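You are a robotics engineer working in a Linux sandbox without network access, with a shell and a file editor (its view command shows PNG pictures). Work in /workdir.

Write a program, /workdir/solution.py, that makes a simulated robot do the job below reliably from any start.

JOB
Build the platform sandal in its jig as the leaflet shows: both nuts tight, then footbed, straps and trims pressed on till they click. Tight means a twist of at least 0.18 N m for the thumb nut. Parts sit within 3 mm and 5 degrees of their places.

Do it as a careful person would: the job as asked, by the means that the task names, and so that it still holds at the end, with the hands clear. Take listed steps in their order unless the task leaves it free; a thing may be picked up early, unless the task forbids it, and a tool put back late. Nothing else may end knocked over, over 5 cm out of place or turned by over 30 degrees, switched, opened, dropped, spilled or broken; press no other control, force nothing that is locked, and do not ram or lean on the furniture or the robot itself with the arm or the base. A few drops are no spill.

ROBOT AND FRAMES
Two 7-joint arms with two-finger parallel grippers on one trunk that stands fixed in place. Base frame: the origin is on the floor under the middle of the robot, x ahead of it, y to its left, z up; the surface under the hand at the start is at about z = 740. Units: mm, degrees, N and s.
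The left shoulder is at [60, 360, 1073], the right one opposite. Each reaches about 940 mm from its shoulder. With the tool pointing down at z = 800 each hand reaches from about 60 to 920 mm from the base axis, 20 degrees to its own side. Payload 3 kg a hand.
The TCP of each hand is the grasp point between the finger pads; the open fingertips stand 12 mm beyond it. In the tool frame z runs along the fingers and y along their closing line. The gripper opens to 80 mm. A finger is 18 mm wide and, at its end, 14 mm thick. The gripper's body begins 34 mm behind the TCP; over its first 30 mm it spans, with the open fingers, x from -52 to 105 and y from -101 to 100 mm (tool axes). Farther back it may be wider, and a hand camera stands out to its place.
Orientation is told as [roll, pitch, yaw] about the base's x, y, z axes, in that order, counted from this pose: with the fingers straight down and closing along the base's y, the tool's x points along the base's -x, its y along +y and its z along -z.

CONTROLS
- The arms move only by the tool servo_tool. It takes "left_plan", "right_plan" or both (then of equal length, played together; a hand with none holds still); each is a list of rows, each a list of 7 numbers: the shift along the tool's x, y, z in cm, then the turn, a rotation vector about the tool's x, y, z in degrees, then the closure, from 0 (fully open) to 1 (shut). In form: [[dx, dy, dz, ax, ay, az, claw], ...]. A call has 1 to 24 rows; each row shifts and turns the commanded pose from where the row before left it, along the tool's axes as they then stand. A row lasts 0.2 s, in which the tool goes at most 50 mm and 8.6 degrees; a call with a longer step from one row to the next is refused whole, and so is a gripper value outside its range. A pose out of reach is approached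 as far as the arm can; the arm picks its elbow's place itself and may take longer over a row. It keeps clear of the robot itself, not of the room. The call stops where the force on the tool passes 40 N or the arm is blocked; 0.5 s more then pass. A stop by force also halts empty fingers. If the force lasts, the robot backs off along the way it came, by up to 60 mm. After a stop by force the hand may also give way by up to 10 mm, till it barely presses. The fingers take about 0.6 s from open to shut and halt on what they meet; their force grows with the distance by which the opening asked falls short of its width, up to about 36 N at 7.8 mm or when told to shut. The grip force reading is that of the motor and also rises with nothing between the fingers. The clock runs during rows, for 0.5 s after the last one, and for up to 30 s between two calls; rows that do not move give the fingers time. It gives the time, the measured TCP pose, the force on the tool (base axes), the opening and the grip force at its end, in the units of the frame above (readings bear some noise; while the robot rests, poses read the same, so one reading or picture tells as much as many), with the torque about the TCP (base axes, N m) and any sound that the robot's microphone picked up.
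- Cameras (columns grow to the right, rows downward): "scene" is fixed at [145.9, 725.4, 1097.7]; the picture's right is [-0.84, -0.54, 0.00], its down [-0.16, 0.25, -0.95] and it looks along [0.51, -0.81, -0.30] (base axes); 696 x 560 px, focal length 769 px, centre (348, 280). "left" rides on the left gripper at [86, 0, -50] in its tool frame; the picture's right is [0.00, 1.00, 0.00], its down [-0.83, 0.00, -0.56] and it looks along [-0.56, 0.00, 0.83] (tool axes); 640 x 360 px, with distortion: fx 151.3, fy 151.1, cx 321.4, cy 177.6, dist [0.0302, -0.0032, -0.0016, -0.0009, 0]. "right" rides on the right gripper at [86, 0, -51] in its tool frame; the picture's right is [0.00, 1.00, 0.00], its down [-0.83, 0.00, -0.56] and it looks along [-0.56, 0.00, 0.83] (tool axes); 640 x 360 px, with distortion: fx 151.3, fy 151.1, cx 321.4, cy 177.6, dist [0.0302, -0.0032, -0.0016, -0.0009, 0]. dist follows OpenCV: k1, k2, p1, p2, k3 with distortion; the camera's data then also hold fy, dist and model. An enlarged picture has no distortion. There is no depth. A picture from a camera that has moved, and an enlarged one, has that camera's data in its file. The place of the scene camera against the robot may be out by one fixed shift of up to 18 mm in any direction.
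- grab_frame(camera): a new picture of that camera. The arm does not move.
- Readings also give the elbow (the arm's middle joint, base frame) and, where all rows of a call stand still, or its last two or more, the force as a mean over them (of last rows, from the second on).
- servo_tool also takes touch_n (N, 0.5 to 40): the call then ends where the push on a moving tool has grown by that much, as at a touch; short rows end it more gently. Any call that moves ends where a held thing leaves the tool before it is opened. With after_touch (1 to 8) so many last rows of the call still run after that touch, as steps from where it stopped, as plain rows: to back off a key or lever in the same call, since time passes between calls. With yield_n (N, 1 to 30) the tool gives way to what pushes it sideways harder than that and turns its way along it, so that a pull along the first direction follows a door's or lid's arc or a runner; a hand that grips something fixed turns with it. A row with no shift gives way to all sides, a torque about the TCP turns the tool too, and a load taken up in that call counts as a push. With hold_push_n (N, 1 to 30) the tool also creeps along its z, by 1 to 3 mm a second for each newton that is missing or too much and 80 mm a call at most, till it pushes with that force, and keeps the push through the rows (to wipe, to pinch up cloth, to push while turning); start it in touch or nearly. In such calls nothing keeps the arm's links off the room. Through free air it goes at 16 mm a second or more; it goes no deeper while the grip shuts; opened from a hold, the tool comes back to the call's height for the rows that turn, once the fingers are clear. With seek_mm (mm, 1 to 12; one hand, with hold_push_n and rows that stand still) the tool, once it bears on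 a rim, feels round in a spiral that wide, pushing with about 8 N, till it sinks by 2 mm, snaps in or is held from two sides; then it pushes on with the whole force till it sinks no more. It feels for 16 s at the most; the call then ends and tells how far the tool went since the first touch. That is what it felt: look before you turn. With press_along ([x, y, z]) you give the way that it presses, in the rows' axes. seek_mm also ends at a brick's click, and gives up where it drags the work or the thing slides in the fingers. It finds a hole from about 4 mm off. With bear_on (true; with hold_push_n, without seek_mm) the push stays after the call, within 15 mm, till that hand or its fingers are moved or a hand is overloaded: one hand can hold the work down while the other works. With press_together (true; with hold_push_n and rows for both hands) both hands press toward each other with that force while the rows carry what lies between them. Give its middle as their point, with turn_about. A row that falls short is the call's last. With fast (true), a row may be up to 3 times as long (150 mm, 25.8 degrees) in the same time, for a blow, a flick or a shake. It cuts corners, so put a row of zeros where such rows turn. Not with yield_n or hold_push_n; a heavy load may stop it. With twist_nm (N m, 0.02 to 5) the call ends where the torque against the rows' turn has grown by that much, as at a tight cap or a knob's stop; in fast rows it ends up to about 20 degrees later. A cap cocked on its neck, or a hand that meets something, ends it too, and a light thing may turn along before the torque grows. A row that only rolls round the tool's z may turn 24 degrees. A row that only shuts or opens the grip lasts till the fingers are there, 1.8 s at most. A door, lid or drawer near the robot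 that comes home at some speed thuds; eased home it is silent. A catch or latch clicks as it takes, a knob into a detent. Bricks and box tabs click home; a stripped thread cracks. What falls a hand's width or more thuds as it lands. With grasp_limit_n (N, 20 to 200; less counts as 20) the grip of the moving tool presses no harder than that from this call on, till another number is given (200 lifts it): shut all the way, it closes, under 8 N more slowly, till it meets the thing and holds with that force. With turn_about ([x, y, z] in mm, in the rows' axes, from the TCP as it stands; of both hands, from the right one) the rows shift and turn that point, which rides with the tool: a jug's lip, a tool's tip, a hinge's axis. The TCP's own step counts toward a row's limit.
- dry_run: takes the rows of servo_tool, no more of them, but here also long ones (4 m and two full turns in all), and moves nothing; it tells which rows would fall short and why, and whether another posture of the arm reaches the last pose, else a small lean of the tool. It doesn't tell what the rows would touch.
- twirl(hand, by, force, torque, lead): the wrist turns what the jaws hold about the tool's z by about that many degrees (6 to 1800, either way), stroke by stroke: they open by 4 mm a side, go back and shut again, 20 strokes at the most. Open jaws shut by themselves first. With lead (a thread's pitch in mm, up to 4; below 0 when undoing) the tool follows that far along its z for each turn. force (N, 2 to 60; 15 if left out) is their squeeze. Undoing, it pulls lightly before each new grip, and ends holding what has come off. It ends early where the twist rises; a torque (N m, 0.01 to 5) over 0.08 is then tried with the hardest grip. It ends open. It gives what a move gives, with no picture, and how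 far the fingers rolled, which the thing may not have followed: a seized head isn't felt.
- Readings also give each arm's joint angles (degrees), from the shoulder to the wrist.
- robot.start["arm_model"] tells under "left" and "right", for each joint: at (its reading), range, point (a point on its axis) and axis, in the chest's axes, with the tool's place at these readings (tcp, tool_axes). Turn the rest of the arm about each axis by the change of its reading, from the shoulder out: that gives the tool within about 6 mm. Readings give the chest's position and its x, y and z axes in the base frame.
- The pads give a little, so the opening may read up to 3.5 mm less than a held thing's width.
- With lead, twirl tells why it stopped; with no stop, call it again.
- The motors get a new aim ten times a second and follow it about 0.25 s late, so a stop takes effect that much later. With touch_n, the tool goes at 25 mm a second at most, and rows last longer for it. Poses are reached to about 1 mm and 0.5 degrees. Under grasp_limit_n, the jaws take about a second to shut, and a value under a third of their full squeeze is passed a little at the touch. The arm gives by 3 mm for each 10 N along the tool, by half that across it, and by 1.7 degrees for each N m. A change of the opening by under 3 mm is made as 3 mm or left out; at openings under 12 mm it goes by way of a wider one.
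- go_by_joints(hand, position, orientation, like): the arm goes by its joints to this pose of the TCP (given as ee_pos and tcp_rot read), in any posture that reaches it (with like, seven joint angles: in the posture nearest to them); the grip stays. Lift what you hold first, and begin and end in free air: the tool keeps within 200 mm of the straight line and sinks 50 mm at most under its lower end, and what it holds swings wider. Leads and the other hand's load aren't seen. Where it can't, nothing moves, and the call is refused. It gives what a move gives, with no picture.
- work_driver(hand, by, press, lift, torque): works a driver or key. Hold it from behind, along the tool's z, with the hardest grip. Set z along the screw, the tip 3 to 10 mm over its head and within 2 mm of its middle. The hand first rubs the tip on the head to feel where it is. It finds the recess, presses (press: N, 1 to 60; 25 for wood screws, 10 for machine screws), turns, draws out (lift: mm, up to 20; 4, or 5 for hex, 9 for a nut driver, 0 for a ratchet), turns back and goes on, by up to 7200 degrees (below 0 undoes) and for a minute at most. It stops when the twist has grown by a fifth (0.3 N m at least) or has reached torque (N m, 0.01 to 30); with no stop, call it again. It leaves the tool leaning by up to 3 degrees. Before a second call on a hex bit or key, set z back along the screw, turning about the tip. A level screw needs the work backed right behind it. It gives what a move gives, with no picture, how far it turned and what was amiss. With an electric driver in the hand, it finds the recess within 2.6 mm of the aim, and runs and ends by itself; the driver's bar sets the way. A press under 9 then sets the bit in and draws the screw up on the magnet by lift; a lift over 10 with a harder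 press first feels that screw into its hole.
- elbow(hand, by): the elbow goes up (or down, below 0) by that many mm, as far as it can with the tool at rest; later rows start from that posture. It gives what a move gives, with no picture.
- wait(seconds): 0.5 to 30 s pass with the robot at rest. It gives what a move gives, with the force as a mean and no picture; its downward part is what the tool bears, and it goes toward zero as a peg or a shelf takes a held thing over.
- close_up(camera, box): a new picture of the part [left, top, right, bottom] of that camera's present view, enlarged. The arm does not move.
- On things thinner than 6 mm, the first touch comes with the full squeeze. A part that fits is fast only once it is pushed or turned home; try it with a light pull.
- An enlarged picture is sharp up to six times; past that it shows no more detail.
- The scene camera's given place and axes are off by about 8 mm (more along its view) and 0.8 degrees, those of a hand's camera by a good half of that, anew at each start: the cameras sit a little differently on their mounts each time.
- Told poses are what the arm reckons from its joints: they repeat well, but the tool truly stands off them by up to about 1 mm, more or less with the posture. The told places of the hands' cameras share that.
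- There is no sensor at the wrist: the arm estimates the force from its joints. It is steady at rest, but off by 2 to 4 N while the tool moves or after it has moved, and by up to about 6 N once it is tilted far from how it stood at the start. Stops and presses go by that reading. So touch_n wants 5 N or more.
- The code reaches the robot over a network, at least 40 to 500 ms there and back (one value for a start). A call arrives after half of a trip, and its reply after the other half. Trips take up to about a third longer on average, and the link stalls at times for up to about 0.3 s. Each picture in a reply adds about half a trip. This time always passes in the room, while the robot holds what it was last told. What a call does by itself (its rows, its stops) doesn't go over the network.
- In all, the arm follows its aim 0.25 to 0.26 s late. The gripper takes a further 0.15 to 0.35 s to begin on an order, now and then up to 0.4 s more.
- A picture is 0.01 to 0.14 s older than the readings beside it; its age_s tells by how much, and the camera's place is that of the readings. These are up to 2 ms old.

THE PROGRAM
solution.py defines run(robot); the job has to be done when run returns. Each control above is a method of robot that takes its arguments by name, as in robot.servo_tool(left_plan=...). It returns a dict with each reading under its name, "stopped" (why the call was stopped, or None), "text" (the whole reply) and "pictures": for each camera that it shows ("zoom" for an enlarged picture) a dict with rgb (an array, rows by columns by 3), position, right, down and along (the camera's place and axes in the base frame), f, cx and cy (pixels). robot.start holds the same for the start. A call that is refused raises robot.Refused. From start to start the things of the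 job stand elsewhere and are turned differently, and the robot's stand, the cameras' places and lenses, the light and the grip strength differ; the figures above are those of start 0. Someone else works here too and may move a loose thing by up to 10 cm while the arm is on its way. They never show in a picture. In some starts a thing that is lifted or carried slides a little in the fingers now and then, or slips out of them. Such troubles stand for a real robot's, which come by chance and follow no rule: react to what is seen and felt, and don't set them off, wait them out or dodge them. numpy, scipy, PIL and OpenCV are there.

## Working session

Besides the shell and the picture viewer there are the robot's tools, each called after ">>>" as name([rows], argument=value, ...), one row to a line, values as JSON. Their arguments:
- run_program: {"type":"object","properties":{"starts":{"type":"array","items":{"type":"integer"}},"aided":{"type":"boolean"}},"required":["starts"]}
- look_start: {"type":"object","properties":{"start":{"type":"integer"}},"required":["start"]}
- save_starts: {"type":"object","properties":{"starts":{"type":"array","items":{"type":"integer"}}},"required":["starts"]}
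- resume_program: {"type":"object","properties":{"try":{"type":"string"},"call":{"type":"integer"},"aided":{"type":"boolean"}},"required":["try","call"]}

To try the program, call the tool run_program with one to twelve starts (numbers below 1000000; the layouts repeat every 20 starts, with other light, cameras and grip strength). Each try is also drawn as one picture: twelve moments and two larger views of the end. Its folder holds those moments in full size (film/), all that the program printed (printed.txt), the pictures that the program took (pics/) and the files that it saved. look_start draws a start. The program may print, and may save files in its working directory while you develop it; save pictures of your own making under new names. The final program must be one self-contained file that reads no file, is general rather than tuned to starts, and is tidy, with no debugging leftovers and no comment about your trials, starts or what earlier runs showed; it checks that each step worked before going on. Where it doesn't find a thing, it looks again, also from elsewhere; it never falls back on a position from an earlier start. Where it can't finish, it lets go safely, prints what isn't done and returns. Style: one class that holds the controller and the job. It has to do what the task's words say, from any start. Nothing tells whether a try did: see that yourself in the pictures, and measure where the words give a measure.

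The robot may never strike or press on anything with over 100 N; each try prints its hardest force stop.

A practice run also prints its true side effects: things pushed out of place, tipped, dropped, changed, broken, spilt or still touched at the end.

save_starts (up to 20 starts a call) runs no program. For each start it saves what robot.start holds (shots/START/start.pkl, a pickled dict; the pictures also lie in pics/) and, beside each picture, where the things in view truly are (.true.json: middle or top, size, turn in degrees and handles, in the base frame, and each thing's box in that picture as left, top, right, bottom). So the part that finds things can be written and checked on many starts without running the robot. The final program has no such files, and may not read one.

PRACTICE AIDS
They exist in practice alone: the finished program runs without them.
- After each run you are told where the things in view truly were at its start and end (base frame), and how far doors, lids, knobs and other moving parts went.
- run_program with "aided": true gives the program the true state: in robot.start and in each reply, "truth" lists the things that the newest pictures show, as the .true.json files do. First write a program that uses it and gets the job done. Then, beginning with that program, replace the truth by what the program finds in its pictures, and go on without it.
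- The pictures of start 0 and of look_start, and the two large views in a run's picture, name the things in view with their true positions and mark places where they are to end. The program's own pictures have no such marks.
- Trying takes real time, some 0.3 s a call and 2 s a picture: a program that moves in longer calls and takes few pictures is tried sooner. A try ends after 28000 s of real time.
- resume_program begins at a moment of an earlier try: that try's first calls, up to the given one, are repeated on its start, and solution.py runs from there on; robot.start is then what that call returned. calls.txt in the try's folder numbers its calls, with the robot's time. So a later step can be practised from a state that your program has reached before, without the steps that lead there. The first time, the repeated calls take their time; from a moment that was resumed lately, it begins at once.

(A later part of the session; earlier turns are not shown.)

```bash
cd /workdir; cat src/g_job.py
```

```text
    # ---- Handling parts ----

    def reach_for(self, part, plan):
        """Brings the open hand to the part, looking on the way; gives up if the part lies elsewhere."""
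        hand, goal = plan.hand, part.pose @ plan.grip.pose
        self.claw[hand] = 1 - plan.grip.gap / 80
        for distance, go in ((100, self.travel), (45, self.move)):
            go(hand, backed(goal, distance))
            self.inspect(hand, part)
            shift, angle = apart(goal, part.pose @ plan.grip.pose)
            if shift > 7 or angle > 12:
                self.move(hand, backed(goal, 100))
                return False
            goal = part.pose @ plan.grip.pose
        if self.feel(hand, goal, 10) and apart(self.aim[hand], goal)[0] > 3:
            self.move(hand, backed(self.aim[hand], 80))
            raise Trouble(f"the hand met something on its way to the {part.kind}")
        return True

    def take(self, part, plan):
        """Shuts the fingers on the part and lifts it."""
        hand, width = plan.hand, plan.grip.width
        self.set_gap(hand, 0)
        if not 0.75 * width - 4 < self.gap(hand) < width + 4:
            self.let_go(hand, plan.grip.gap)
            raise Trouble(f"the fingers missed the {part.kind}")
        self.parts = [other for other in self.parts if other is not part]
        self.load[hand] = SimpleNamespace(kind=part.kind, pose=inverse(plan.grip.pose), gap=plan.grip.gap,
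                                          width=self.gap(hand), source=self.aim[hand])
        self.move(hand, raised(self.aim[hand], 30), stride=15)
        self.check_load(hand)

    def check_load(self, hand):
        """Sees how the part sits between the fingers."""
        load = self.load[hand]
        view = self.shoot(hand, self.cloud(load.kind, self.pose(hand) @ load.pose), margin=12)
        self.check_hold(hand)

        def tried(x=0, z=0, rotation=(0, 0, 0), tipping=6.0, reaches=NEAR):
            guess = view.tool @ frame((x, 0, z), rotation) @ load.pose
            return self.fit([view], load.kind, guess, (3, 1, 3, 2, tipping, 2), about=view.tool, reaches=reaches)

        pose, quality = tried(tipping=6.0 if load.kind in SOLES else 0.3)      # only a long part shows its tilt well
        if load.kind in STRAPS and (unmoved := tried(reaches=()))[1] > quality - 0.07:      # its sheen misleads a fit
            pose, quality = unmoved
        if quality < 0.76:
            rotations = [(0, 0, 0), (0, 12, 0), (0, -12, 0)] + [(0, 0, 15), (0, 0, -15)] * (load.kind == "daisy")
            slid = best_fit(itertools.starmap(tried, itertools.product((-6, 0, 6), (0, 6), rotations)))
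            pose, quality = slid if slid[1] > quality + 0.12 else (pose, quality)
        if quality < 0.3:
            raise Trouble(f"the {load.kind} is not in the fingers as it should be")
        load.pose = inverse(view.tool) @ pose

    def let_go(self, hand, gap):
        self.set_gap(hand, gap)
        self.load[hand] = None
        self.move(hand, backed(self.aim[hand], 100), stride=25)

    def set_down(self, hand, goal):
        """Lays the held part on the board, with the tool at the goal or where the part touches."""
        load = self.load[hand]
        self.travel(hand, raised(goal, 40))
        self.feel(hand, raised(goal, -1), 6)
        self.let_go(hand, load.gap)

    def drag(self, part, plan):
        """Draws a part over the board with the fingertips that rest on it."""
        hand, way = plan.hand, (plan.seat - part.pose)[:3, 3] * (1, 1, 0)
        self.feel(hand, raised(self.aim[hand], -8), 5)
        self.push(hand, self.between(hand, self.aim[hand], frame(way) @ self.aim[hand], stride=3.5), 6)
        self.move(hand, raised(self.aim[hand], 100))
        part.pose = frame(-0.1 * way) @ plan.end
        self.inspect(hand, part, doubt=20 + 0.2 * np.linalg.norm(way))

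    def shift(self, part):
        """Moves a part to where it is easier to take; tells whether there was a way to try."""
        if plan := self.first_sound(part, self.tipping_plans(part) if tipped(part) else self.plans_aside(part)):
            if self.reach_for(part, plan):
                self.take(part, plan)
                self.set_down(plan.hand, plan.seat @ plan.grip.pose)
                self.parts.append(SimpleNamespace(kind=part.kind, pose=plan.seat @ plan.grip.settling))
        elif part.kind not in STRAPS and (plan := self.first_sound(part, self.drag_plans(part))):
            if self.reach_for(part, plan):
                self.drag(part, plan)
        return bool(plan)

    def fetch(self, kind):
        """Gets a part into a hand so that it can go on its seat, first moving it or its neighbours if need be."""
        for _ in range(8):
            parts = sorted((part for part in self.parts if part.kind == kind),
                           key=lambda part: apart(part.pose, self.sandal)[0])
            if not parts:
                raise Trouble(f"no {kind} was found")
            for part in parts:
                if plan := self.first_sound(part, self.direct_plans(part, part.pose)):
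                    if self.reach_for(part, plan):
                        self.take(part, plan)
                        return plan
                    break
            else:
                if not any(self.shift(part) for part in itertools.chain(parts, self.blockers(parts[0]))):
                    break
        raise Trouble(f"no hand can take the {kind} where it lies")

    def hemmed_in(self, part):
        """Whether the sandal will have grown into the way of the hand when it is this part's turn."""
        its_turn = max(index for index, step in enumerate(STEPS) if step.kind == part.kind)
        grips = [grip for grip in self.grips[part.kind] if grip.final or part.kind in STRAPS]
        cloud = np.vstack([self.room, *self.sandal_solids(its_turn), self.cloud(part.kind, part.pose)])
        return not any(hold.cost < 6 for hold in self.holds(part.pose, grips, cloud))

    def clear_round(self):
        """Moves the parts away that the growing sandal would hem in."""
        for part in [part for part in self.parts if part.kind not in (*SOLES, STEPS[self.done].kind)]:
            if self.hemmed_in(part):
                self.shift(part)

    # ---- Fitting parts to the sandal ----

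    def sight(self, hand, kind, pose, spread):
        """Fits a part that is on the sandal, near the given pose, to a new picture."""
        view = self.shoot(hand, self.cloud(kind, pose))
        if load := self.load[hand]:
            self.blank(view, [self.cloud(load.kind, view.tool @ load.pose)])
        spins = (0, 15, -15) if kind == "daisy" else (0,)
        pose, quality = best_fit(self.fit([view], kind, pose @ frame(rotation=(0, 0, spin)), spread) for spin in spins)
        return pose, quality * self.colour_match(view, kind, pose) if kind in SOLES else quality

    def sight_seat(self, hand, step, seat):
        """Where a seat is, by a look at what bears it."""
        if step.kind in TRIMS:
            kind, expected, spread = "plate", self.seat(step), (2, 2, 0.2, 0.1, 0.1, 0.01)
        elif step.kind == "nut":
            kind, expected, spread = "stud", self.seat(step), (15, 15, 0.01, 0.01, 0.01, 0.01)
        else:
            sole = self.top_sole(self.done)
            kind, expected, spread = sole.kind, self.seat(sole), (2, 2, 1.5, 0.3, 0.3, 1.5)
        pose, quality = self.sight(hand, kind, expected, spread)
        seen = pose @ inverse(expected) @ frame(self.seat(step)[:3, 3], seat[:3, :3])
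        return frame(seen[:3, 3], [0, 0, heading(seen[:3, 0])]) if quality > 0.4 else seat

    @staticmethod
    def top_sole(steps):
        return [step for step in STEPS[:steps] if step.kind in SOLES][-1]

    def line_up(self, hand, step, seat, afresh):
        """Brings the held part over its seat and looks at both; gives the seat as it is now known."""
        load = self.load[hand]
        if afresh and step.kind in (*STRAPS, *TRIMS):       # from closer by they would hide their seats
            self.travel(hand, raised(seat @ inverse(load.pose), 100))
            seat = self.sight_seat(hand, step, seat)
        self.travel(hand, raised(seat @ inverse(load.pose), step.rise + 17))
        self.check_load(hand)
        return self.sight_seat(hand, step, seat) if step.kind == "nut" else seat

    def touch_down(self, hand, step, goal):
        """Lowers the held part toward the goal till it bears; gives how far above the goal that is."""
        self.move(hand, raised(goal, step.rise + 7), raised(goal, step.rise + 4), stride=6)
        for force in (6, 9):        # a touch far too early may be no more than the arm's own friction
            self.feel(hand, raised(goal, max(step.rise - 12, -2)), force, stride=4)
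            height = self.pose(hand)[2, 3] - goal[2, 3]
            if height < step.rise + 2:
                break
        self.check_hold(hand)
        return height

    def lower(self, hand, step, seat):
        """Lowers the held part into its guide till it bears; gives how far above its seat that is.

        Where it misses, it is lifted and tried beside that: rubbing sideways would tip the tall sandal out of its jig.
        """
        load, top, rim, jams = self.load[hand], step.rise, np.inf, 0
        for count, hop in enumerate(HOPS):
            seat = self.line_up(hand, step, seat, afresh=count % 8 == 0)
            goal = frame(hop) @ seat @ inverse(load.pose)
            if self.clearance(hand, raised(goal, 3), load.width + 4, self.obstacles()) < 0.5:
                raise Trouble(f"the {step.kind} has slid too far in the fingers")
            if step.kind == "nut":      # it sinks so little that it takes a touch beside its hole to tell
                beside = goal @ frame((0, 3, 0))
                rim = self.touch_down(hand, step, beside)
                self.move(hand, raised(beside, step.rise + 7), stride=8)
            height = self.touch_down(hand, step, goal)
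            self.note("   hop", count, goal[:3, :3].T @ hop, goal[:3, :3].T @ (self.pose(hand)[:3, 3] - goal[:3, 3] + hop) , round(height, 1), self.clicked, round(rim, 1))
            if height > step.rise + 4 and count > 2 or jams > 7:
                break
            top = np.clip(height, top, step.rise + 1.5)
            sunk = height < min(top, rim) - step.sink
            if self.clicked or sunk and (step.fixing != "stack" or self.slide_home(hand, goal)):
                return height
            jams += sunk
            self.move(hand, raised(goal, step.rise + 7), stride=8)
        raise Trouble(f"the {step.kind} would not go onto its seat")

    def slide_home(self, hand, goal):
        """Slides a layer down the studs; tells whether it got to the goal without being forced."""
        if self.force(hand) > 8 or "limit" in self.feel(hand, raised(goal, -2), 14, stride=3):
            return False
        return self.force(hand) < 14 and self.pose(hand)[2, 3] - goal[2, 3] < 2.5

    def press(self, hand):
        """Presses down, harder and harder, till there is a click or the fingers slide."""
        start = self.pose(hand)[2, 3]
        for force in (12, 20, 26, 30, 30):
            if not self.clicked and self.pose(hand)[2, 3] > start - 8:
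                self.push(hand, [self.aim[hand]] * 8, force)
                self.note("   press", force, self.pose(hand)[2, 3] - start, self.state[f"{hand}_ft_force"], self.state.get("heard"))
        if not self.clicked and self.pose(hand)[2, 3] > start - 8:
            self.play(hand, [raised(self.aim[hand], -1), *[raised(self.aim[hand], -2)] * 8])
        self.ease(hand)

    def sound_hold(self, pose, grips, failing):
        """A plan that brings a hand to one of these grips on a part that stays where it is."""
        cloud = self.obstacles()
        plan = self.first_sound(SimpleNamespace(pose=pose), self.plans(self.holds(pose, grips, cloud), [pose], cloud))
        if not plan:
            raise Trouble(failing)
        return plan

    def press_on(self, step, pose):
        """Presses a part that sits at this pose down onto its seat with shut fingers."""
        top = (-30 if step.kind in SOLES else 0, 0, self.shapes[step.kind].top + TIP + 2)
        grips = [grip(top, turn([0, 0, yaw])[0], -UP, 0) for yaw in range(0, 360, 30)]
        seat = self.seat(step)
        plan = self.sound_hold(seat, grips, f"no hand can press on the {step.kind}")
        hand, tool = plan.hand, seat @ plan.grip.pose
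        self.claw[hand] = 1.0
        self.travel(hand, raised(tool, 30 + pose[2, 3] - seat[2, 3]))
        self.feel(hand, raised(tool, -8), 6 if step.fixing == "click" else 15)
        if step.fixing == "click":
            self.press(hand)
        self.move(hand, raised(tool, 100))
        return hand

    def screw_down(self, hand):
        """Runs the nut between the fingers down its stud and tightens it."""
        self.load[hand] = None
        for _ in range(5):
            stopped = self.call("twirl", hand=hand, by=1800, force=15, torque=0.25, lead=PITCH)["stopped"] or ""
            self.aim[hand], self.claw[hand] = self.pose(hand), 1 - self.gap(hand) / 80
            self.note("   twirl", stopped, self.pose(hand)[:3, 3])
            if "nothing" in stopped:
                raise Trouble("the nut came off its stud")
            if "twist" in stopped and self.tighten(hand):
                return
        raise Trouble("the nut did not get tight")

    def tighten(self, hand):
        """Turns the nut with the hardest grip, at most till the fingers slip round it; tells whether it is tight."""
        point = self.aim[hand][:3, 3]
        self.move(hand, frame(point, self.attitude(hand, point, self.bearing(hand, point) - 45 * SIDES[hand])))
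        gap, rest, twists = self.gap(hand), self.state[f"{hand}_ft_torque"][2], [0.0]
        self.set_gap(hand, 0)
        while len(twists) < 20 and twists[-1] < 0.4 and not twists[-1] < max(twists) > TIGHT:
            self.play(hand, [self.aim[hand] @ frame(rotation=(0, 0, 4))])
            twists.append(self.state[f"{hand}_ft_torque"][2] - rest)
        self.note("   twists", np.round(twists, 2).tolist())
        self.set_gap(hand, gap)
        return max(twists) > TIGHT

    def turn_over(self, plan):
        """Takes the nut off its stud again and turns it over on the board."""
        hand = plan.hand
        self.move(hand, raised(self.aim[hand], 40), stride=8)
        if aside := next(self.plans_away(SimpleNamespace(kind="nut", pose=plan.seat), plan, np.eye(3)), None):
            self.set_down(hand, aside.seat @ plan.grip.pose)
            self.parts.append(SimpleNamespace(kind="nut", pose=aside.seat @ frame((0, 0, NUT), (180, 0, 0))))
            for _ in range(5):
                if tipped(self.parts[-1]):
                    self.shift(self.parts[-1])

    def look_at_seat(self, hand, step, turned=0):
        yaw = self.spelled(hand, self.aim[hand])[5] + turned
        self.look_from(hand, placed(self.seat(step), self.shapes[step.kind].middle), 190,
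                       [(yaw + more, lean) for more in (0, 40, -40, 80, -80, 130, -130) for lean in (0, 15, 30)])

    def sits(self, hand, step):
        """Looks whether a part is on its seat, and how the sandal now lies in its jig."""
        middle = frame(self.shapes[step.kind].middle)
        sole = self.top_sole(self.done + 1)
        for turned in (0, 50):
            self.look_at_seat(hand, step, turned)
            pose, quality = self.sight(hand, sole.kind, self.seat(sole), (3, 3, 3, 2, 2, 3))
            if convincing(sole.kind, quality) and apart(pose, self.seat(sole))[0] < 5 and slant(pose) < 3:
                self.sandal = toward(self.sandal, self.grounded(pose), 0.3)
            if sole is not step:
                pose, quality = self.sight(hand, step.kind, self.seat(step), (3, 3, 3, 2, 2, 8))
            shift = apart(pose @ middle, self.seat(step) @ middle)[0]
            if convincing(step.kind, quality) and shift < 4 and slant(pose) < 5:
                return True
        return False

    def finish(self, hand, step):
        """Checks a part that has been put on, after pressing it home if it has not clicked yet."""
        if step.fixing == "click" and not self.clicked and (part := self.perched(hand, step)):
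            hand = self.press_on(step, part.pose)
        if step.fixing == "click" and not self.clicked:
            raise Trouble(f"the {step.kind} did not click home")
        if not self.sits(hand, step):
            raise Trouble(f"the {step.kind} does not sit as it should")

    def carry_out(self, step):
        if self.done >= 3:
            self.clear_round()
        plan = self.fetch(step.kind)
        hand = self.fitter = plan.hand
        self.clicked = False
        height = self.lower(hand, step, plan.seat)
        if step.fixing == "screw" and height < 4:       # only the right way up does the thread catch it
            self.turn_over(plan)
            raise Trouble("the nut was upside down")
        if step.fixing == "screw":
            self.screw_down(hand)
        elif step.fixing == "click":
            self.press(hand)
        if step.kind in TRIMS and not self.clicked:     # it would fall off if it were let go
            raise Trouble(f"the {step.kind} did not click home")
        self.let_go(hand, plan.grip.gap)
        self.finish(hand, step)

    # ---- After a mishap ----

    def free_hands(self):
        """Lays back what a hand still holds, and lifts empty fingers clear."""
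        for hand in SIDES:
            if self.holding(hand):
                self.move(hand, raised(self.aim[hand], 50), stride=15)
                self.set_down(hand, self.load[hand].source)
            elif self.aim[hand][2, 3] < self.level() + 200:
                self.let_go(hand, min(self.gap(hand) + 10, 80))
            self.load[hand] = None
            self.set_gap(hand, 80)

    def perched(self, hand, step):
        """Looks for the step's part on its guide, above its seat or on it; gives it if it is there."""
        self.look_at_seat(hand, step)
        seat, seen = self.seat(step), []
        for height in np.linspace(0, step.rise, int(step.rise / 6) + 2):
            pose, quality = self.sight(hand, step.kind, raised(seat, height), (3, 3, 4, 4, 4, 8))
            x, y, z = pose[:3, 3] - seat[:3, 3]
            if convincing(step.kind, quality) and np.hypot(x, y) < 4 and -4 < z < step.rise + 4 and slant(pose) < 10:
                seen.append(SimpleNamespace(kind=step.kind, pose=pose, quality=quality))
        return max(seen, key=lambda part: part.quality, default=None)

    def take_up(self, step):
        """Finishes the step if its part has been left on its guide; tells whether it had."""
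        hand = self.fitter
        part = hand and self.perched(hand, step)
        height = part.pose[2, 3] - self.seat(step)[2, 3] if part else None
        if not part or step.fixing == "stack" and height > step.rise - 4:       # it only lies on top of the studs
            return False
        if step.fixing == "screw":
            part.pose = raised(self.seat(step), max(height, 0) + 1)
            grips = [grip for grip in self.grips[step.kind] if grip.final]
            plan = self.sound_hold(part.pose, grips, f"no hand can reach the {step.kind}")
            hand, tool = plan.hand, part.pose @ plan.grip.pose
            self.claw[hand] = 1 - plan.grip.gap / 80
            self.travel(hand, raised(tool, 40))
            self.feel(hand, tool, 8)
            self.set_gap(hand, 0)
            self.screw_down(hand)
            self.let_go(hand, plan.grip.gap)
        elif step.fixing == "stack":
            hand = self.press_on(step, part.pose)
        self.finish(hand, step)
        return True

    def build(self):
        """Takes the steps in their order, with several tries at each."""
        tries, troubles = 0, Counter()
        while self.done < len(STEPS) and tries < TRIES and ALIKE not in troubles.values():
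            try:
                self.attempt(STEPS[self.done], again=tries > 0)
                self.done, self.fitter = self.done + 1, None
                tries, troubles = 0, Counter()
            except (Trouble, self.robot.Refused) as trouble:
                print(f"Step {self.done + 1}: {trouble}.")
                tries += 1
                troubles[str(trouble)] += not isinstance(trouble, Slip)
        self.withdraw()

    def attempt(self, step, again):
        if again:
            self.free_hands()
            if self.take_up(step):
                return
        if not len(self.room):
            self.find_jig()
        if again or not self.surveys:
            self.survey()
        self.carry_out(step)

    def withdraw(self):
        """Takes the hands clear and tells what is not done."""
        try:
            if self.done < len(STEPS):
                self.free_hands()
            for hand in SIDES:
                self.park(hand)
        except (Trouble, self.robot.Refused) as trouble:
            print(f"The hands are not parked: {trouble}.")
        missing = ", ".join(step.kind for step in STEPS[self.done:])
        print(f"Not fitted: {missing}." if missing else "The sandal is built.")
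```

```bash
cd /workdir; cat src/f_plan.py; cat dev/tip.py
```

```text
    # ---- Keeping clear ----

    def level(self):
        return TABLE + BOARD if self.board is None else self.board[2, 3]

    def ground(self, points, overhang=0.0):
        """The height of the board or the table under the points."""
        if self.board is None:
            return np.full(points.shape[:-1], self.level())
        local = (points[..., :2] - self.board[:2, 3]) @ self.board[:2, :2]
        low, high = np.transpose([BOARD_X, BOARD_Y])
        return self.level() - BOARD * (np.maximum(low - local, local - high).max(axis=-1) > overhang)

    def grounded(self, pose):
        """The pose on the board that lies under this one."""
        return frame([*pose[:2, 3], self.level()], [0, 0, heading(pose[:3, 0])])

    def cloud(self, kind, pose):
        return placed(pose, self.shapes[kind].cloud)

    def seat(self, step, yaw=0):
        return self.sandal @ frame((step.x, 0, step.z), (0, 0, yaw))

    def sandal_solids(self, steps=None):
        """Clouds of the sandal's parts, as it stands or after so many steps."""
        if self.sandal is None:
            return []
        studs = [np.vstack([at_height(ring(4, 8, x), z) for z in np.linspace(OUTSOLE, STUD_TOP, 15)]) for x in STUDS]
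        return ([placed(self.sandal, stud) for stud in studs] + [self.cloud("outsole", self.sandal)]
                + [self.cloud(step.kind, self.seat(step)) for step in STEPS[:steps or self.done]])

    def obstacles(self, but=None):
        return np.vstack([self.room, *self.sandal_solids(),
                          *(self.cloud(part.kind, part.pose) for part in self.parts if part is not but)])

    @staticmethod
    def distance(pose, boxes, cloud, most=30.0):
        """How far the cloud's points keep from boxes in the pose's frame, up to `most`."""
        local = placed(inverse(pose), cloud)
        near = (local > boxes[:, 0].min(axis=0) - most) & (local < boxes[:, 1].max(axis=0) + most)
        local = local[near.all(axis=1)].T
        outside = np.maximum(boxes[:, 0, :, None] - local, local - boxes[:, 1, :, None])
        return outside.max(axis=1).min(initial=most)

    def clearance(self, hand, tool, gap, cloud, load=None):
        """The room round a hand and its load; that over the ground, which is well known, counts more."""
        boxes = hand_boxes(gap)
        hub = at_height(WRIST_OFFSET / 2 * unit(placed(inverse(tool), self.shoulder[hand])[:2]), -WRIST)
        x, y, z = (placed(inverse(tool), cloud[cloud[:, 2] > self.level() + 30]) - hub).T
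        wrist = np.hypot(np.maximum(np.hypot(x, y) - WRIST_SWEEP, 0), z).min(initial=np.inf)
        room = min(self.distance(tool, boxes, cloud), wrist - WRIST_RADIUS)
        points = placed(tool, boxes[:, CORNERS, (0, 1, 2)].reshape(-1, 3))
        if load:
            room = min(room, self.distance(tool @ load.pose, self.shapes[load.kind].box[None], cloud))
            points = np.vstack([points, self.cloud(load.kind, tool @ load.pose)])
        return min(room, 4 * (points[:, 2] - self.ground(points)).min())

    def effort(self, hand, tool, gap, cloud):
        """How awkward it is to bring the hand to this pose and away again; infinite if it can't be done."""
        if tool[2, 2] > -0.57 or any(arm == hand and all(np.less(apart(tool, pose), (130, 20)))
                                     for arm, pose in self.barred):
            return np.inf
        strain = max(self.strain(hand, pose) for pose in (tool, backed(tool, 100), raised(tool, 110)))
        room = 12.0
        for pose in (tool, *(backed(tool, d) for d in (15, 35, 65, 100)), *(raised(tool, h) for h in (20, 50, 100))):
            if strain > 1 or room < 1.5:
                return np.inf
            room = min(room, self.clearance(hand, pose, gap, cloud))
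        return 10 / max(room, 0.1) + strain ** 4 + slant(tool) / 40

    def travel(self, hand, goal):
        """Goes to the goal over whatever is in the way, and no higher than need be."""
        start, cloud = self.aim[hand], self.obstacles()

        def room(pose):
            return self.clearance(hand, pose, 80 * (1 - self.claw[hand]), cloud, self.load[hand])

        needed = np.clip(room(goal) - 0.5, 4.0, 14.5)
        for height in min(start[2, 3], goal[2, 3]) + np.arange(0, 300, 25):
            up, over = (raised(pose, max(height - pose[2, 3], 0)) for pose in (start, goal))
            if all(room(pose) > needed for pose in self.through(hand, [over], up, stride=15)):
                break
        self.move(hand, up, over, goal)

    def wound(self, hand):
        """Whether the arm has drifted far from the posture in which its joints have room to all sides."""
        angles = self.state[f"{hand}_joint angles"]
        return abs(angles[2]) > 50 or abs(angles[4]) > 100

    def park(self, hand):
        spot = frame(self.shoulder[hand] + np.multiply(PARK, (1, SIDES[hand], 1)), DOWN)
        if apart(self.aim[hand], spot)[0] > 10:
            self.travel(hand, spot)
        if self.wound(hand):
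            self.call("go_by_joints", hand=hand, position=self.state[f"{hand}_ee_pos"],
                      orientation=self.state[f"{hand}_tcp_rot"], like=UPRIGHT)
            self.aim[hand] = self.pose(hand)

    def make_way(self, hand):
        """Takes the other arm aside, and unwinds this one."""
        for each in SIDES:
            if each != hand or self.wound(hand):
                self.park(each)

    def look_from(self, hand, point, distance, attitudes):
        """Takes the camera to look at a point, in the first of the attitudes that the arm can take."""
        self.make_way(hand)
        for attitude in attitudes:
            pose = self.viewpoint(hand, point, distance, self.attitude(hand, point, *attitude))
            if (self.strain(hand, pose) < 1 and self.clearance(hand, pose, 80, self.obstacles()) > 10
                    and self.can_follow(hand, [pose])):
                return self.travel(hand, pose)
        raise Trouble(f"the {hand} camera can't get a view")

    # ---- Choosing how to take a part ----

    def holds(self, pose, grips, cloud):
        """The easiest ways for each hand to take a part where it lies."""
        found = []
        for hand in SIDES:
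            rated = [SimpleNamespace(hand=hand, grip=grip, cost=self.effort(hand, pose @ grip.pose, grip.gap, cloud))
                     for grip in grips]
            found += best_first(rated)[:12]
        return found

    def plans(self, holds, seats, cloud):
        """The ways, best first, of taking a part with one of the holds and putting it on one of the seats."""
        return best_first([
            SimpleNamespace(hand=hold.hand, grip=hold.grip, seat=seat,
                            cost=hold.cost + self.effort(hold.hand, seat @ hold.grip.pose, hold.grip.gap, cloud))
            for hold in holds for seat in seats])

    def direct_plans(self, part, pose):
        """Ways of taking a part, if it lay so, straight to the next seat for its kind."""
        step = next(step for step in STEPS[self.done:] if step.kind == part.kind)
        seats = [self.seat(step, yaw) for yaw in range(0, 360, self.shapes[step.kind].period)]
        others = self.obstacles(but=part)
        grips = [grip for grip in self.grips[part.kind] if grip.final]
        return self.plans(self.holds(pose, grips, np.vstack([others, self.cloud(part.kind, pose)])), seats, others)

    def spare_seats(self, part, tilts):
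        """For each free spot, the nearest on the board first, the poses in which a part, so tilted, could lie there."""
        box = self.shapes[part.kind].box[None]
        rests = [frame(rotation=(0, 0, yaw)) @ self.resting(part.kind, tilt)
                 for tilt in tilts for yaw in range(0, 360, 90 if part.kind in SOLES else 30)]
        others = self.obstacles(but=part)
        keep_off = [(others[others[:, 2] > self.level()], 40)]
        keep_off += [(self.cloud(sole.kind, sole.pose), 100)
                     for sole in self.parts if sole.kind in SOLES and sole is not part]
        spots = [self.board @ frame((side * x, y, z)) for side in (1, -1) for x, y, z in SPARE_SPOTS]
        for spot in sorted(spots, key=lambda spot: (-round(spot[2, 3]), apart(spot, part.pose)[0])):
            yield [spot @ rest for rest in rests
                   if all(self.distance(spot @ rest, box, cloud, room) >= room for cloud, room in keep_off)]

    def plans_aside(self, part):
        """Ways of moving a part to a spot from which it can go straight to its seat."""
        others = self.obstacles(but=part)
        holds = self.holds(part.pose, self.grips[part.kind], self.obstacles())
        tilts = [turn([0, pitch, 0]) for pitch in ((90, -90, 0) if part.kind in STRAPS else (0,))]
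        for spares in self.spare_seats(part, tilts) if holds else ():
            plans, found = self.plans(holds, spares, others), []
            for spare in spares:
                ways = [plan for plan in plans if plan.seat is spare][:2]
                onward = ways and self.direct_plans(part, spare)
                for plan in ways if onward else ():
                    plan.cost += onward[0].cost
                    found.append(plan)
            yield from best_first(found)[:4]

    def plans_away(self, part, hold, tilt):
        """Ways of setting a part that is held so down on a free spot, with this tilt."""
        for spares in self.spare_seats(part, [tilt]):
            yield from self.plans([hold], spares, self.obstacles(but=part))[:1]

    def tipping_plans(self, part):
        """Ways of setting a tipped part down so that it settles a quarter turn nearer to upright."""
        grips = [grip for grip in self.grips[part.kind] if grip.lean is not None]
        for hold in best_first(self.holds(part.pose, grips, self.obstacles())):
            yield from itertools.islice(self.plans_away(part, hold, hold.grip.lean), 3)

    def drag_ends(self, part):
        """Where a flat part could be drawn without meeting what is fixed: the best few places to take it from."""
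        cloud, middle = self.cloud(part.kind, part.pose), self.middle(part)
        fixed = [*self.sandal_solids(), *(placed(self.board, corners(box)) for box in (*FIXTURES, LEAFLET))]
        if self.ground(middle) < self.level():
            fixed.append(placed(self.board, at_height(oblong(*BOARD_X, *BOARD_Y), 0)))
        loose = [self.cloud(other.kind, other.pose) for other in self.parts if other is not part]
        rest, ends = self.resting(part.kind, turn([0, 0, heading(part.pose[:3, 0])])), []
        lengths = (60, 90, 130, 180) if part.kind in SOLES else (30, 60, 90)
        for way, length in itertools.product(at_height(ring(1), 0), lengths):
            gaps = plan_gaps(cloud, fixed + loose, np.linspace(0, length, 10)[:, None] * way)
            met = gaps.min(axis=0) < np.minimum(gaps[0], 5) - 1.5
            spot = middle + length * way
            if not met[:len(fixed)].any() and all(abs(placed(inverse(self.board), spot)[:2]) < (420, 205)):
                cramped = np.clip(100 - gaps[-1, :len(fixed)].min(), 0, None) + np.clip(30 - gaps[-1], 0, 30).sum()
                ends.append(SimpleNamespace(pose=frame([*spot[:2], self.ground(spot)]) @ rest, way=length * way,
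                                            cost=length / 90 + cramped / 20 + 2 * met.sum()))
        ends, others = best_first(ends)[:30], self.obstacles(but=part)
        grips = [grip for grip in self.grips[part.kind] if grip.final]
        for end in ends:        # a part lags behind the fingers, so it should be handy a little short of the end
            end.cost += min([30, *(hold.cost for hold in self.holds(frame(-0.2 * end.way) @ end.pose, grips, others))])
        return [end.pose for end in best_first(ends)[:6]]

    def drag_plans(self, part):
        """Ways of drawing a flat part to a better place, pressing on it where it lies lowest."""
        model, others, ends = self.shapes[part.kind], self.obstacles(but=part), self.drag_ends(part)
        spots = SOLE_SPOTS if part.kind in SOLES else [(0, 0)]
        for spot in sorted(spots, key=lambda spot: round(part.pose[2, :2] @ spot / 8)):
            holds = self.holds(part.pose, drag_grips(part.kind, model, spot), others)
            for end in ends:
                touch = (*spot, model.face)
                seat = frame(placed(end, touch) - placed(part.pose, touch)) @ part.pose
                for plan in self.plans(holds, [seat], others)[:3]:
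                    path = self.between(plan.hand, part.pose @ plan.grip.pose, seat @ plan.grip.pose, stride=12)
                    if all(self.clearance(plan.hand, tool, plan.grip.gap, others) > 1.5 for tool in path):
                        yield SimpleNamespace(**vars(plan), end=end)

    def blockers(self, part):
        """The loose parts that stand in the way of a hand that would take this one."""
        model = self.shapes[part.kind]
        grips = self.grips[part.kind] + (drag_grips(part.kind, model, SOLE_SPOTS[0]) if part.kind in SOLES else [])
        for hold in best_first(self.holds(part.pose, grips, np.vstack([self.room, *self.sandal_solids()]))):
            tools = [backed(part.pose @ hold.grip.pose, distance) for distance in (0, 35)]
            for other in [other for other in self.parts if other is not part]:
                cloud = self.cloud(other.kind, other.pose)
                if min(self.clearance(hold.hand, tool, hold.grip.gap, cloud) for tool in tools) < 3:
                    yield other

    def first_sound(self, part, plans):
        """The first of the plans that the arm says it can follow."""
        for plan in itertools.islice(plans, 12):
            self.make_way(plan.hand)
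            pick, place = part.pose @ plan.grip.pose, plan.seat @ plan.grip.pose
            if self.can_follow(plan.hand, [backed(pick, 100), pick, raised(pick, 100), raised(place, 110), place]):
                return plan
        return None


class Tip(Dev):
    def tell(s, what):
        s.shoot('right' if s.aim['right'][2, 3] < s.aim['left'][2, 3] else 'left', s.cloud(s.parts[-1].kind, s.parts[-1].pose), margin=60)
        p = s.parts[-1]
        near = [(t['name'][-6:], t['centre'], t['yaw'], t['tilt']) for t in s.truth if np.linalg.norm(t['centre'] - s.middle(p)) < 30]
        print(what, p.kind, s.middle(p), 'axis', p.pose[:3, 2], near)
    def shift(s, part):
        was = tipped(part); r = super().shift(part)
        if was: s.tell(f'tipping {r}')
        return r
    def screw_down(s, hand):
        print('nut engaged', [(t['centre'], t['tilt']) for t in s.truth if 'nut' in t['name']])
        s.load[hand] = None
        if s.done == 6: raise SystemExit
    def finish(s, hand, step):
        if step.kind != 'nut': super().finish(hand, step)


def run(robot):
    b = Tip(robot)
    try:
        b.find_jig(); b.survey()
        for kind, times in (('nut', 1), ('nut', 2), ('button', 1)):
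            part = [p for p in b.parts if p.kind == kind][0]
            b.parts = [p for p in b.parts if p is not part] + [part]
            part.pose = part.pose @ frame((0, 0, 10), (180, 0, 0))
            for _ in range(6):
                z = b.parts[-1].pose[2, 2]
                if z < (-0.5 if times == 1 else 0.5):
                    try:
                        if not b.shift(b.parts[-1]): break
                    except Trouble as e: print('setup trouble', e); b.free_hands(); break
        print('--- set up at', b.state['clock'])
        b.survey(); print([(p.kind, b.middle(p), p.pose[:3, 2], round(p.quality, 2)) for p in b.parts if p.kind in ROLLERS])
        b.build()
    except SystemExit: pass
    finally:
        b.dump()
```

```bash
cd /workdir; cat src/b_robot.py src/c_vision.py src/d_find.py
```

```text
class Trouble(Exception):
    """A step did not work out."""


class Slip(Trouble):
    """A part has left the fingers."""


class SandalBuilder:
    def __init__(self, robot):
        self.robot = robot
        self.state = robot.start
        self.shapes = kit_shapes()
        self.grips = {kind: (strap_grips if kind in STRAPS else flat_grips)(kind, model)
                      for kind, model in self.shapes.items()}
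        self.bias = {hand: np.zeros(3) for hand in SIDES}       # brings both arms' readings into one frame
        self.aim = {hand: self.pose(hand) for hand in SIDES}    # the pose that the rows so far add up to
        self.claw = dict.fromkeys(SIDES, 0.0)
        self.load = dict.fromkeys(SIDES)
        self.optics, self.lens, self.shoulder = {}, {}, {}
        for hand in SIDES:
            picture = self.optics[hand] = robot.start["pictures"][hand]
            axes = Rotation.from_matrix(np.column_stack([picture[key] for key in ("right", "down", "along")]))
            self.lens[hand] = inverse(self.pose(hand)) @ frame(picture["position"], axes.as_matrix())
            self.shoulder[hand] = (np.array(robot.start["arm_model"][hand]["point"][0])
                                   @ np.array(robot.start["chest axes"]) + robot.start["chest position"])
        self.board = self.sandal = None
        self.room = np.zeros((0, 3))
        self.parts = []         # the loose parts
        self.done = 0           # how many of the steps are done
        self.fitter = None      # the hand that has set out for the seat in this step
        self.barred = []        # hands and the poses that they turned out not to reach
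        self.surveys = 0
        self.clicked = False

    # ---- Moving ----

    def call(self, control, **arguments):
        reply = getattr(self.robot, control)(**arguments)
        if "left_ee_pos" in reply:
            self.state = reply
        self.clicked |= any(sound in str(reply.get("heard")) for sound in ("snap", "click"))
        return reply

    def pose(self, hand):
        rotation = Rotation.from_euler("xyz", self.state[f"{hand}_tcp_rot"], degrees=True)
        return frame(self.state[f"{hand}_ee_pos"] + self.bias[hand], rotation.as_matrix() @ DOWN)

    def gap(self, hand):
        return self.state[f"{hand}_grip_width"]

    def force(self, hand):
        return np.linalg.norm(self.state[f"{hand}_ft_force"])

    def holding(self, hand):
        return self.load[hand] and self.gap(hand) > self.load[hand].width / 2 - 0.5

    def check_hold(self, hand):
        if self.load[hand] and not self.holding(hand):
            raise Slip(f"the {self.load[hand].kind} has slipped out of the fingers")

    def bearing(self, hand, point):
        return heading(point - self.shoulder[hand])

    def attitude(self, hand, point, yaw, lean=0.0, sway=0.0):
        """A tool rotation: the fingers lean away from the shoulder and sway across that."""
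        tilt = turn([0, 0, self.bearing(hand, point)]) @ (sway, -lean, 0)
        return turn(tilt) @ turn([0, 0, yaw]) @ DOWN

    def spelled(self, hand, pose):
        """A pose as position, tilt and a yaw that is counted within the wrist's range."""
        axis = -pose[:3, 2]
        tilt = unit(np.cross(UP, axis)) * np.degrees(np.arccos(np.clip(axis[2], -1, 1)))
        middle = self.bearing(hand, pose[:3, 3]) - 45 * SIDES[hand]
        yaw = heading(turn(-tilt) @ -pose[:3, 0])
        return np.r_[pose[:3, 3], tilt[:2], middle + (yaw - middle + 180) % 360 - 180]

    def between(self, hand, start, goal, stride=45.0, swing=8.0):
        """The poses, a row apart, that lead from one pose to another."""
        a, b = self.spelled(hand, start), self.spelled(hand, goal)
        turning = np.linalg.norm(b[3:5] - a[3:5]) + abs(b[5] - a[5])
        count = int(max(np.linalg.norm(b[:3] - a[:3]) / stride, turning / swing)) + 1
        return [frame(x[:3], turn([*x[3:5], 0]) @ turn([0, 0, x[5]]) @ DOWN)
                for x in np.linspace(a, b, count + 1)[1:]]

    def through(self, hand, goals, start=None, **pace):
        poses = [self.aim[hand] if start is None else start]
        for goal in goals:
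            if max(apart(poses[-1], goal)) > 0.01:
                poses += self.between(hand, poses[-1], goal, **pace)
        return poses[1:] or poses

    def rows(self, hand, poses):
        steps = [inverse(a) @ b for a, b in zip([self.aim[hand], *poses], poses)]
        return [[*(step[:3, 3] / 10).tolist(), *rotvec(step).tolist(), self.claw[hand]] for step in steps]

    def play(self, hand, poses, **options):
        """Takes the tool through the poses; tells why it stopped, if it did."""
        for first in range(0, len(poses), 24):
            batch = poses[first:first + 24]
            stopped = self.call("servo_tool", **{f"{hand}_plan": self.rows(hand, batch)}, **options)["stopped"]
            self.aim[hand] = batch[-1]
            if stopped:
                self.aim[hand] = self.pose(hand)
                return stopped
        return None

    def push(self, hand, poses, force, **options):
        """Goes through the poses while pressing straight down; afterwards the aim lies under the tool."""
        stopped = self.play(hand, poses, hold_push_n=force, press_along=(-self.aim[hand][2, :3]).tolist(), **options)
        if not stopped:
            give = GIVE * (1 + self.aim[hand][2, 2] ** 2) / 2 * self.state[f"{hand}_ft_force"][2]
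            self.aim[hand] = raised(self.aim[hand], self.pose(hand)[2, 3] - give - self.aim[hand][2, 3])
        return stopped

    def ease(self, hand):
        """Stops pressing."""
        self.play(hand, self.through(hand, [raised(self.aim[hand], self.pose(hand)[2, 3] - self.aim[hand][2, 3])]))

    def move(self, hand, *goals, **pace):
        """A move through free air, at whose end the reckoned aim is checked against the reading."""
        stopped = self.play(hand, self.through(hand, goals, **pace))
        distance, angle = apart(self.aim[hand], self.pose(hand))
        self.aim[hand] = toward(self.aim[hand], self.pose(hand), 1.0 if distance > 1.5 or angle > 0.8 else 0.3)
        self.check_hold(hand)
        if distance > 10:
            self.barred.append((hand, goals[-1]))
        if stopped or distance > 10:
            raise Trouble(f"the {hand} arm did not get through ({stopped or 'out of reach'})")

    def feel(self, hand, goal, force, stride=5.0):
        """A slow move that ends at a touch; tells why it stopped, if it did."""
        return self.play(hand, self.through(hand, [goal], stride=stride), touch_n=force) or ""

    def set_gap(self, hand, gap):
        self.claw[hand] = float(np.clip(1 - gap / 80, 0, 1))
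        if self.play(hand, [self.aim[hand]]):       # a stop halts the fingers
            self.play(hand, [self.aim[hand]])

    def strain(self, hand, pose):
        """How near a pose is to the end of the arm's reach or the wrist's range; beyond 1 it is past it."""
        axis = pose[:3, 2]
        wrist = pose[:3, 3] - WRIST * axis - self.shoulder[hand]
        along = wrist @ axis
        across = np.linalg.norm(wrist - along * axis) - WRIST_OFFSET
        stretch = np.hypot(across, along)
        spread = np.arccos(min((stretch ** 2 + FOREARM ** 2 - UPPER_ARM ** 2) / (2 * stretch * FOREARM), 1))
        bend = np.degrees(np.arctan2(across, along) - spread) - 12
        twist = self.spelled(hand, pose)[5] - self.bearing(hand, pose[:3, 3]) + 45 * SIDES[hand]
        return max(abs(stretch - 513) / 195, abs(twist) / 152, abs(bend - 75) / 90)

    def can_follow(self, hand, goals):
        """Asks the robot whether the arm gets through these poses."""
        poses = self.through(hand, goals, stride=1000, swing=70)
        try:
            reply = self.call("dry_run", **{f"{hand}_plan": self.rows(hand, poses)})
        except self.robot.Refused:
            return False
        return f"{hand} hand would fall short" not in reply

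    # ---- Looking ----

    def viewpoint(self, hand, point, distance, rotation):
        """The tool pose from which the camera sees the point well clear of the fingers."""
        ray = turn([0, -22, 0]) @ UP
        return frame(point - rotation @ (self.lens[hand][:3, 3] + distance * ray), rotation)

    def shoot(self, hand, points, margin=10.0):
        """An enlarged picture that shows these points with a margin (mm) round them."""
        self.call("wait", seconds=1.0)      # the arm still sways when a move returns
        optics = self.optics[hand]
        local = placed(inverse(self.pose(hand) @ self.lens[hand]), points)
        depth = np.maximum(local[:, 2:], 10.0)
        flat = np.clip(local[:, :2] / depth, -2, 2)
        radial = 1 + np.polyval([optics["dist"][1], optics["dist"][0], 0], (flat ** 2).sum(axis=1))
        pixels = (optics["cx"], optics["cy"]) + optics["f"] * flat * radial[:, None]
        spare = optics["f"] * margin / depth
        low, high = (pixels - spare).min(axis=0), (pixels + spare).max(axis=0)
        size = np.array(optics["rgb"].shape[1::-1])
        finest = max(optics["f"] / (3 * np.median(depth)), 1 / 6)      # three pixels to a mm will do
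        half = size / 2 * min(max(*((high - low) / size), finest), 1)
        middle = np.clip((low + high) / 2, half, size - half)
        box = np.round(np.r_[middle - half, middle + half]).astype(int).tolist()
        picture = self.call("close_up", camera=hand, box=box)["pictures"]["zoom"]
        view = SimpleNamespace(hand=hand, tool=self.pose(hand), f=picture["f"], rgb=np.array(picture["rgb"]),
                               centre=np.array([picture["cx"], picture["cy"]]), blurs={})
        view.free = np.pad(np.ones(np.subtract(view.rgb.shape[:2], 8), np.uint8), 4)
        own = [*hand_boxes(self.gap(hand))[:4], ((-32, -101, -36), (32, 101, -34))]
        self.blank(view, [placed(view.tool, corners(box)) for box in own])
        colours = np.log(view.rgb[::4, ::4][view.free[::4, ::4] > 0] + 12.0)
        colours = colours[colours.sum(axis=1) > np.percentile(colours.sum(axis=1), 30)]
        tint = np.ptp(colours, axis=1)
        view.grey = np.median(colours[tint <= np.percentile(tint, 25)], axis=0)
        return view

    def blank(self, view, solids):
        """Leaves what these solids hide out of the view."""
        view.free &= 1 - cv2.dilate(self.cover(view, solids), np.ones((7, 7), np.uint8))

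    def camera(self, view, lens=None):
        """The true pose of the camera that took the view."""
        return view.tool @ (self.lens[view.hand] if lens is None else lens)

    def project(self, view, points, camera=None):
        local = placed(inverse(self.camera(view) if camera is None else camera), points)
        return view.centre + view.f * local[..., :2] / np.maximum(local[..., 2:], 5.0)

    @staticmethod
    def sample(image, pixels):
        pixels = pixels.astype(np.float32)
        if pixels.ndim == 2:
            return SandalBuilder.sample(image, pixels[:, None])[:, 0]
        return cv2.remap(image, pixels[..., 0], pixels[..., 1], cv2.INTER_LINEAR)

    @staticmethod
    def blurred(view, sigma):
        if sigma not in view.blurs:
            view.blurs[sigma] = cv2.GaussianBlur(view.rgb.astype(np.float32), (0, 0), sigma)
        return view.blurs[sigma]

    def cover(self, view, solids):
        """A mask of the pixels on which convex solids (given by their corners) fall."""
        mask = np.zeros(view.rgb.shape[:2], np.uint8)
        for solid in solids:
            pixels = np.clip(self.project(view, solid), -3000, 3000)
            cv2.fillConvexPoly(mask, cv2.convexHull(np.round(pixels * 8).astype(np.int32)), 1, shift=3)
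        return mask

    def shown_edges(self, view, model, pose):
        """The edge samples that should show: their indices, pixels and outward normals."""
        eye = placed(inverse(pose), self.camera(view)[:3, 3]) - model.point
        one, two = ((face * eye).sum(axis=1) > 0 for face in (model.one, model.two))
        index = np.flatnonzero((one ^ two) | (model.crease & one))
        point = model.point[index]
        pixels, ahead, outside = (self.project(view, placed(pose, point + 0.1 * step)) for step in
                                  (0, model.tangent[index], model.one[index] + model.two[index]))
        normals = unit(ahead - pixels)[:, ::-1] * (1, -1)
        walls = self.project(view, placed(pose, point + 0.1 * model.two[index]))
        outside = np.where(model.crease[index, None], walls, outside)
        normals *= np.where(((outside - pixels) * normals).sum(axis=1) < 0, -1, 1)[:, None]
        keep = self.sample(view.free, pixels) > 0
        if model.skin is not None:
            body = self.cover(view, placed(pose, model.skin))
            keep &= model.crease[index] | (self.sample(body, pixels + 3 * normals) == 0)
        return index[keep], pixels[keep], normals[keep]

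    # ---- Fitting a part's edges to pictures ----

    def match(self, view, model, pose, reach):
        """For each shown edge sample, the likeliest edge of the picture within `reach` pixels."""
        index, pixels, normals = self.shown_edges(view, model, pose)
        if len(index) < 10:
            return None
        fine = reach <= 3
        step = reach / 8
        offsets = np.arange(-11, 12) * step
        image = self.blurred(view, 0.8 if fine else 1.5 if reach < 16 else 3.0)
        line = self.sample(image, pixels[:, None] + offsets[:, None] * normals[:, None])
        if fine:
            strength = np.linalg.norm(line[:, 1:-5] - line[:, 5:-1], axis=2) / (line.mean(axis=(1, 2))[:, None] + 30)
        else:
            line = np.log(line + 12)
            drop = sum(line[:, 3 - k:20 - k] - line[:, 3 + k:20 + k] for k in (1, 2, 3)) / 3
            cue = model.cue[index]
            signed = np.einsum("nsc,nc->ns", drop, cue)
            contrast = np.linalg.norm(drop, axis=2) * 0.4
            strength = np.where(cue.any(axis=1)[:, None], np.maximum(signed, 0) + 0.15 * contrast, contrast)
        best = np.argmax(strength * np.exp(-0.5 * (offsets[3:-3] / reach) ** 2), axis=1)
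        rows, inner = np.arange(len(best)), np.clip(best, 1, 15)
        before, peak, after = (strength[rows, inner + k] for k in (-1, 0, 1))
        shift = np.clip(0.5 * (before - after) / np.minimum(before - 2 * peak + after, -1e-6), -1, 1)
        weight = peak ** 2 / (peak ** 2 + (0.04 if fine else 0.08) ** 2) * (best == inner)
        offset = (inner - 8 + shift) * step
        return SimpleNamespace(view=view, index=index, points=model.point[index], pixels=pixels, normals=normals,
                               found=pixels + offset[:, None] * normals, offset=offset, weight=weight)

    def misfit(self, match, pose, lens=None):
        pixels = self.project(match.view, placed(pose, match.points), self.camera(match.view, lens))
        return ((pixels - match.found) * match.normals).sum(axis=1)

    @staticmethod
    def solve(misfits, weights, start, spread, scale, rounds=3):
        """Robust least squares; `spread` is how far each unknown is expected to be from zero."""
        x = np.array(start, float)
        for _ in range(rounds):
            error = misfits(x)
            slopes = np.column_stack([(misfits(x + step) - error) / 0.01 for step in 0.01 * np.eye(len(x))])
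            weight = weights / (1 + (error / scale) ** 2) ** 2 / (3 * scale) ** 2
            x -= np.linalg.solve(slopes.T @ (slopes * weight[:, None]) + np.diag(spread ** -2.0),
                                 slopes.T @ (weight * error) + x / spread ** 2)
        return x

    def fit(self, views, kind, guess, spread, about=None, reaches=NEAR):
        """Refines a pose; gives it with the share of its edges that the pictures confirm.

        `spread` is the doubt in the guess: shifts and turns along the axes of the frame `about`.
        """
        model = self.shapes[kind]
        if about is None:
            about = frame(placed(guess, model.middle))
        local = inverse(about) @ guess

        def posed(x):
            return about @ frame(x[:3], x[3:]) @ local

        x = np.zeros(6)
        for reach in (*reaches, None):
            matches = [self.match(view, model, posed(x), reach or 3) for view in views]
            matches = [match for match in matches if match]
            if not matches:
                return guess, 0.0
            weights = np.concatenate([match.weight for match in matches])
            if reach:
                x = self.solve(lambda y: np.concatenate([self.misfit(m, posed(y)) for m in matches]),
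                               weights, x, np.array(spread, float), reach / 2, rounds=2)
        offsets = np.concatenate([match.offset for match in matches])
        quality = np.mean(weights * np.exp(-(offsets / 1.5) ** 2))
        if kind in STRAPS:      # glitter has edges everywhere, so the outline must also part red from the rest
            drops = np.concatenate([self.red_drop(match)[~model.crease[match.index]] for match in matches] + [[0]])
            quality = np.sqrt(quality * np.mean(np.clip((drops - 0.15) / 0.3, 0, 1)))
        return posed(x), float(quality)

    def colour_match(self, view, kind, pose):
        """How well, from 0 to 1, the picture shows the colour of a flat part's face at this pose."""
        model = self.shapes[kind]
        pixels = self.project(view, placed(pose, at_height(0.6 * model.outline, model.face)))
        colours = np.log(self.sample(self.blurred(view, 1.5), pixels) + 12) - view.grey
        shown = colours[self.sample(view.free, pixels) > 0]
        return likeness(kind, np.median(shown, axis=0)) if len(shown) else 0.0

    def red_drop(self, match):
        """By how much the picture is redder just inside each of the model's edges than just outside."""
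        line = match.pixels[:, None] + np.array([[-7], [-2], [2.5]]) * match.normals[:, None]
        red = np.log(self.sample(self.blurred(match.view, 0.8), line) + 12) @ RED
        return red[:, :2].max(axis=1) - red[:, 2]


    # ---- Finding the jig ----

    def find_outsole(self):
        """Looks for the outsole from over the table, and from elsewhere if it isn't there."""
        for (x, y), hand in itertools.product(((600, 180), (750, 100), (450, 350)), SIDES):
            point = np.array([x, y * SIDES[hand], TABLE])
            self.look_from(hand, point, 380, [(-178 * SIDES[hand], lean) for lean in (22, 30, 38)])
            view = self.shoot(hand, point + corners([(-230, -350, 0), (230, 350, 0)]), margin=0)
            ranges = point[:2, None] + [(-220, 220), (-400, 400)]
            for guess in self.guesses([view], "outsole", *ranges, 2):
                pose, quality = self.fit([view], "outsole", guess, (10, 10, 10, 1, 1, 5))
                if quality > 0.6:
                    return self.grounded(pose)
        raise Trouble("the outsole was not found")

    def find_jig(self):
        """Finds the outsole in its jig, checks both cameras on it and maps what stands round it."""
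        self.board = self.sandal = self.find_outsole()
        seen = {hand: self.calibrate(hand, self.board) for hand in SIDES}
        mean = np.mean(list(seen.values()), axis=0)
        self.board = self.sandal = frame(mean[:3, 3], [0, 0, heading(mean[:3, 0])])
        for hand in SIDES:
            self.bias[hand] = mean[:3, 3] - seen[hand][:3, 3]
            self.aim[hand] = frame(self.bias[hand]) @ self.aim[hand]
        rim = oblong(*BOARD_X, *BOARD_Y)
        solids = [at_height(spaced(np.vstack([rim, rim[:1]]), 4), -2)]
        for (x0, y0, low), (x1, y1, high) in FIXTURES:
            walls = spaced(oblong(x0, x1, y0, y1)[[0, 1, 2, 3, 0]], 6)
            solids += [at_height(walls, z) for z in np.arange(high, low, -12)]
            solids.append(at_height(grid((x0, x1), (y0, y1), 16).reshape(-1, 2), high))
        slope = spaced(np.array(LEAFLET)[:, 1:], 6)
        solids += [np.insert(slope, 0, x, axis=1) for x in np.linspace(LEAFLET[0][0], LEAFLET[1][0], 60)]
        self.room = placed(self.board, np.vstack(solids))

    def calibrate(self, hand, outsole):
        """Finds how the hand's camera sits on its mount, from views all round the outsole."""
        model, told = self.shapes["outsole"], self.lens[hand]
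        spread = np.array([6, 6, 6, 0.5, 0.5, 0.5, 20, 20, 10, 0.2, 0.2, 3])
        x, views = np.zeros(12), []

        def unpack(y):
            return outsole @ frame(y[6:9], y[9:]), told @ frame(y[:3], y[3:6])

        def adjust(matches, scales):
            weights = np.concatenate([match.weight for match in matches])
            for scale in scales:
                x[:] = self.solve(lambda y: np.concatenate([self.misfit(m, *unpack(y)) for m in matches]),
                                  weights, x, spread, scale)
            self.lens[hand] = unpack(x)[1]

        matches = []
        for yaw, lean, sway, distance in CALIBRATION_VIEWS:
            guess = unpack(x)[0]
            point = guess[:3, 3]
            yaw = self.bearing(hand, point) - SIDES[hand] * yaw
            try:
                self.look_from(hand, point, distance, [(yaw, lean + more, sway) for more in (0, 8, -8, 16)])
            except Trouble:
                continue
            view = self.shoot(hand, placed(guess, model.cloud), margin=20 if len(views) < 3 else 10)
            seen, quality = self.fit([view], "outsole", guess, (12, 12, 12, 1, 1, 3), reaches=FAR)
            if quality > 0.3:
                views.append(view)
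                matches.append(self.match(view, model, seen, 3))
                adjust(matches, (30, 8, 2))
        if len(views) < 4:
            raise Trouble(f"the {hand} camera could not be checked on the outsole")
        for reach in (3, 2):
            adjust([self.match(view, model, unpack(x)[0], reach) for view in views], (1,))
        return unpack(x)[0]
```

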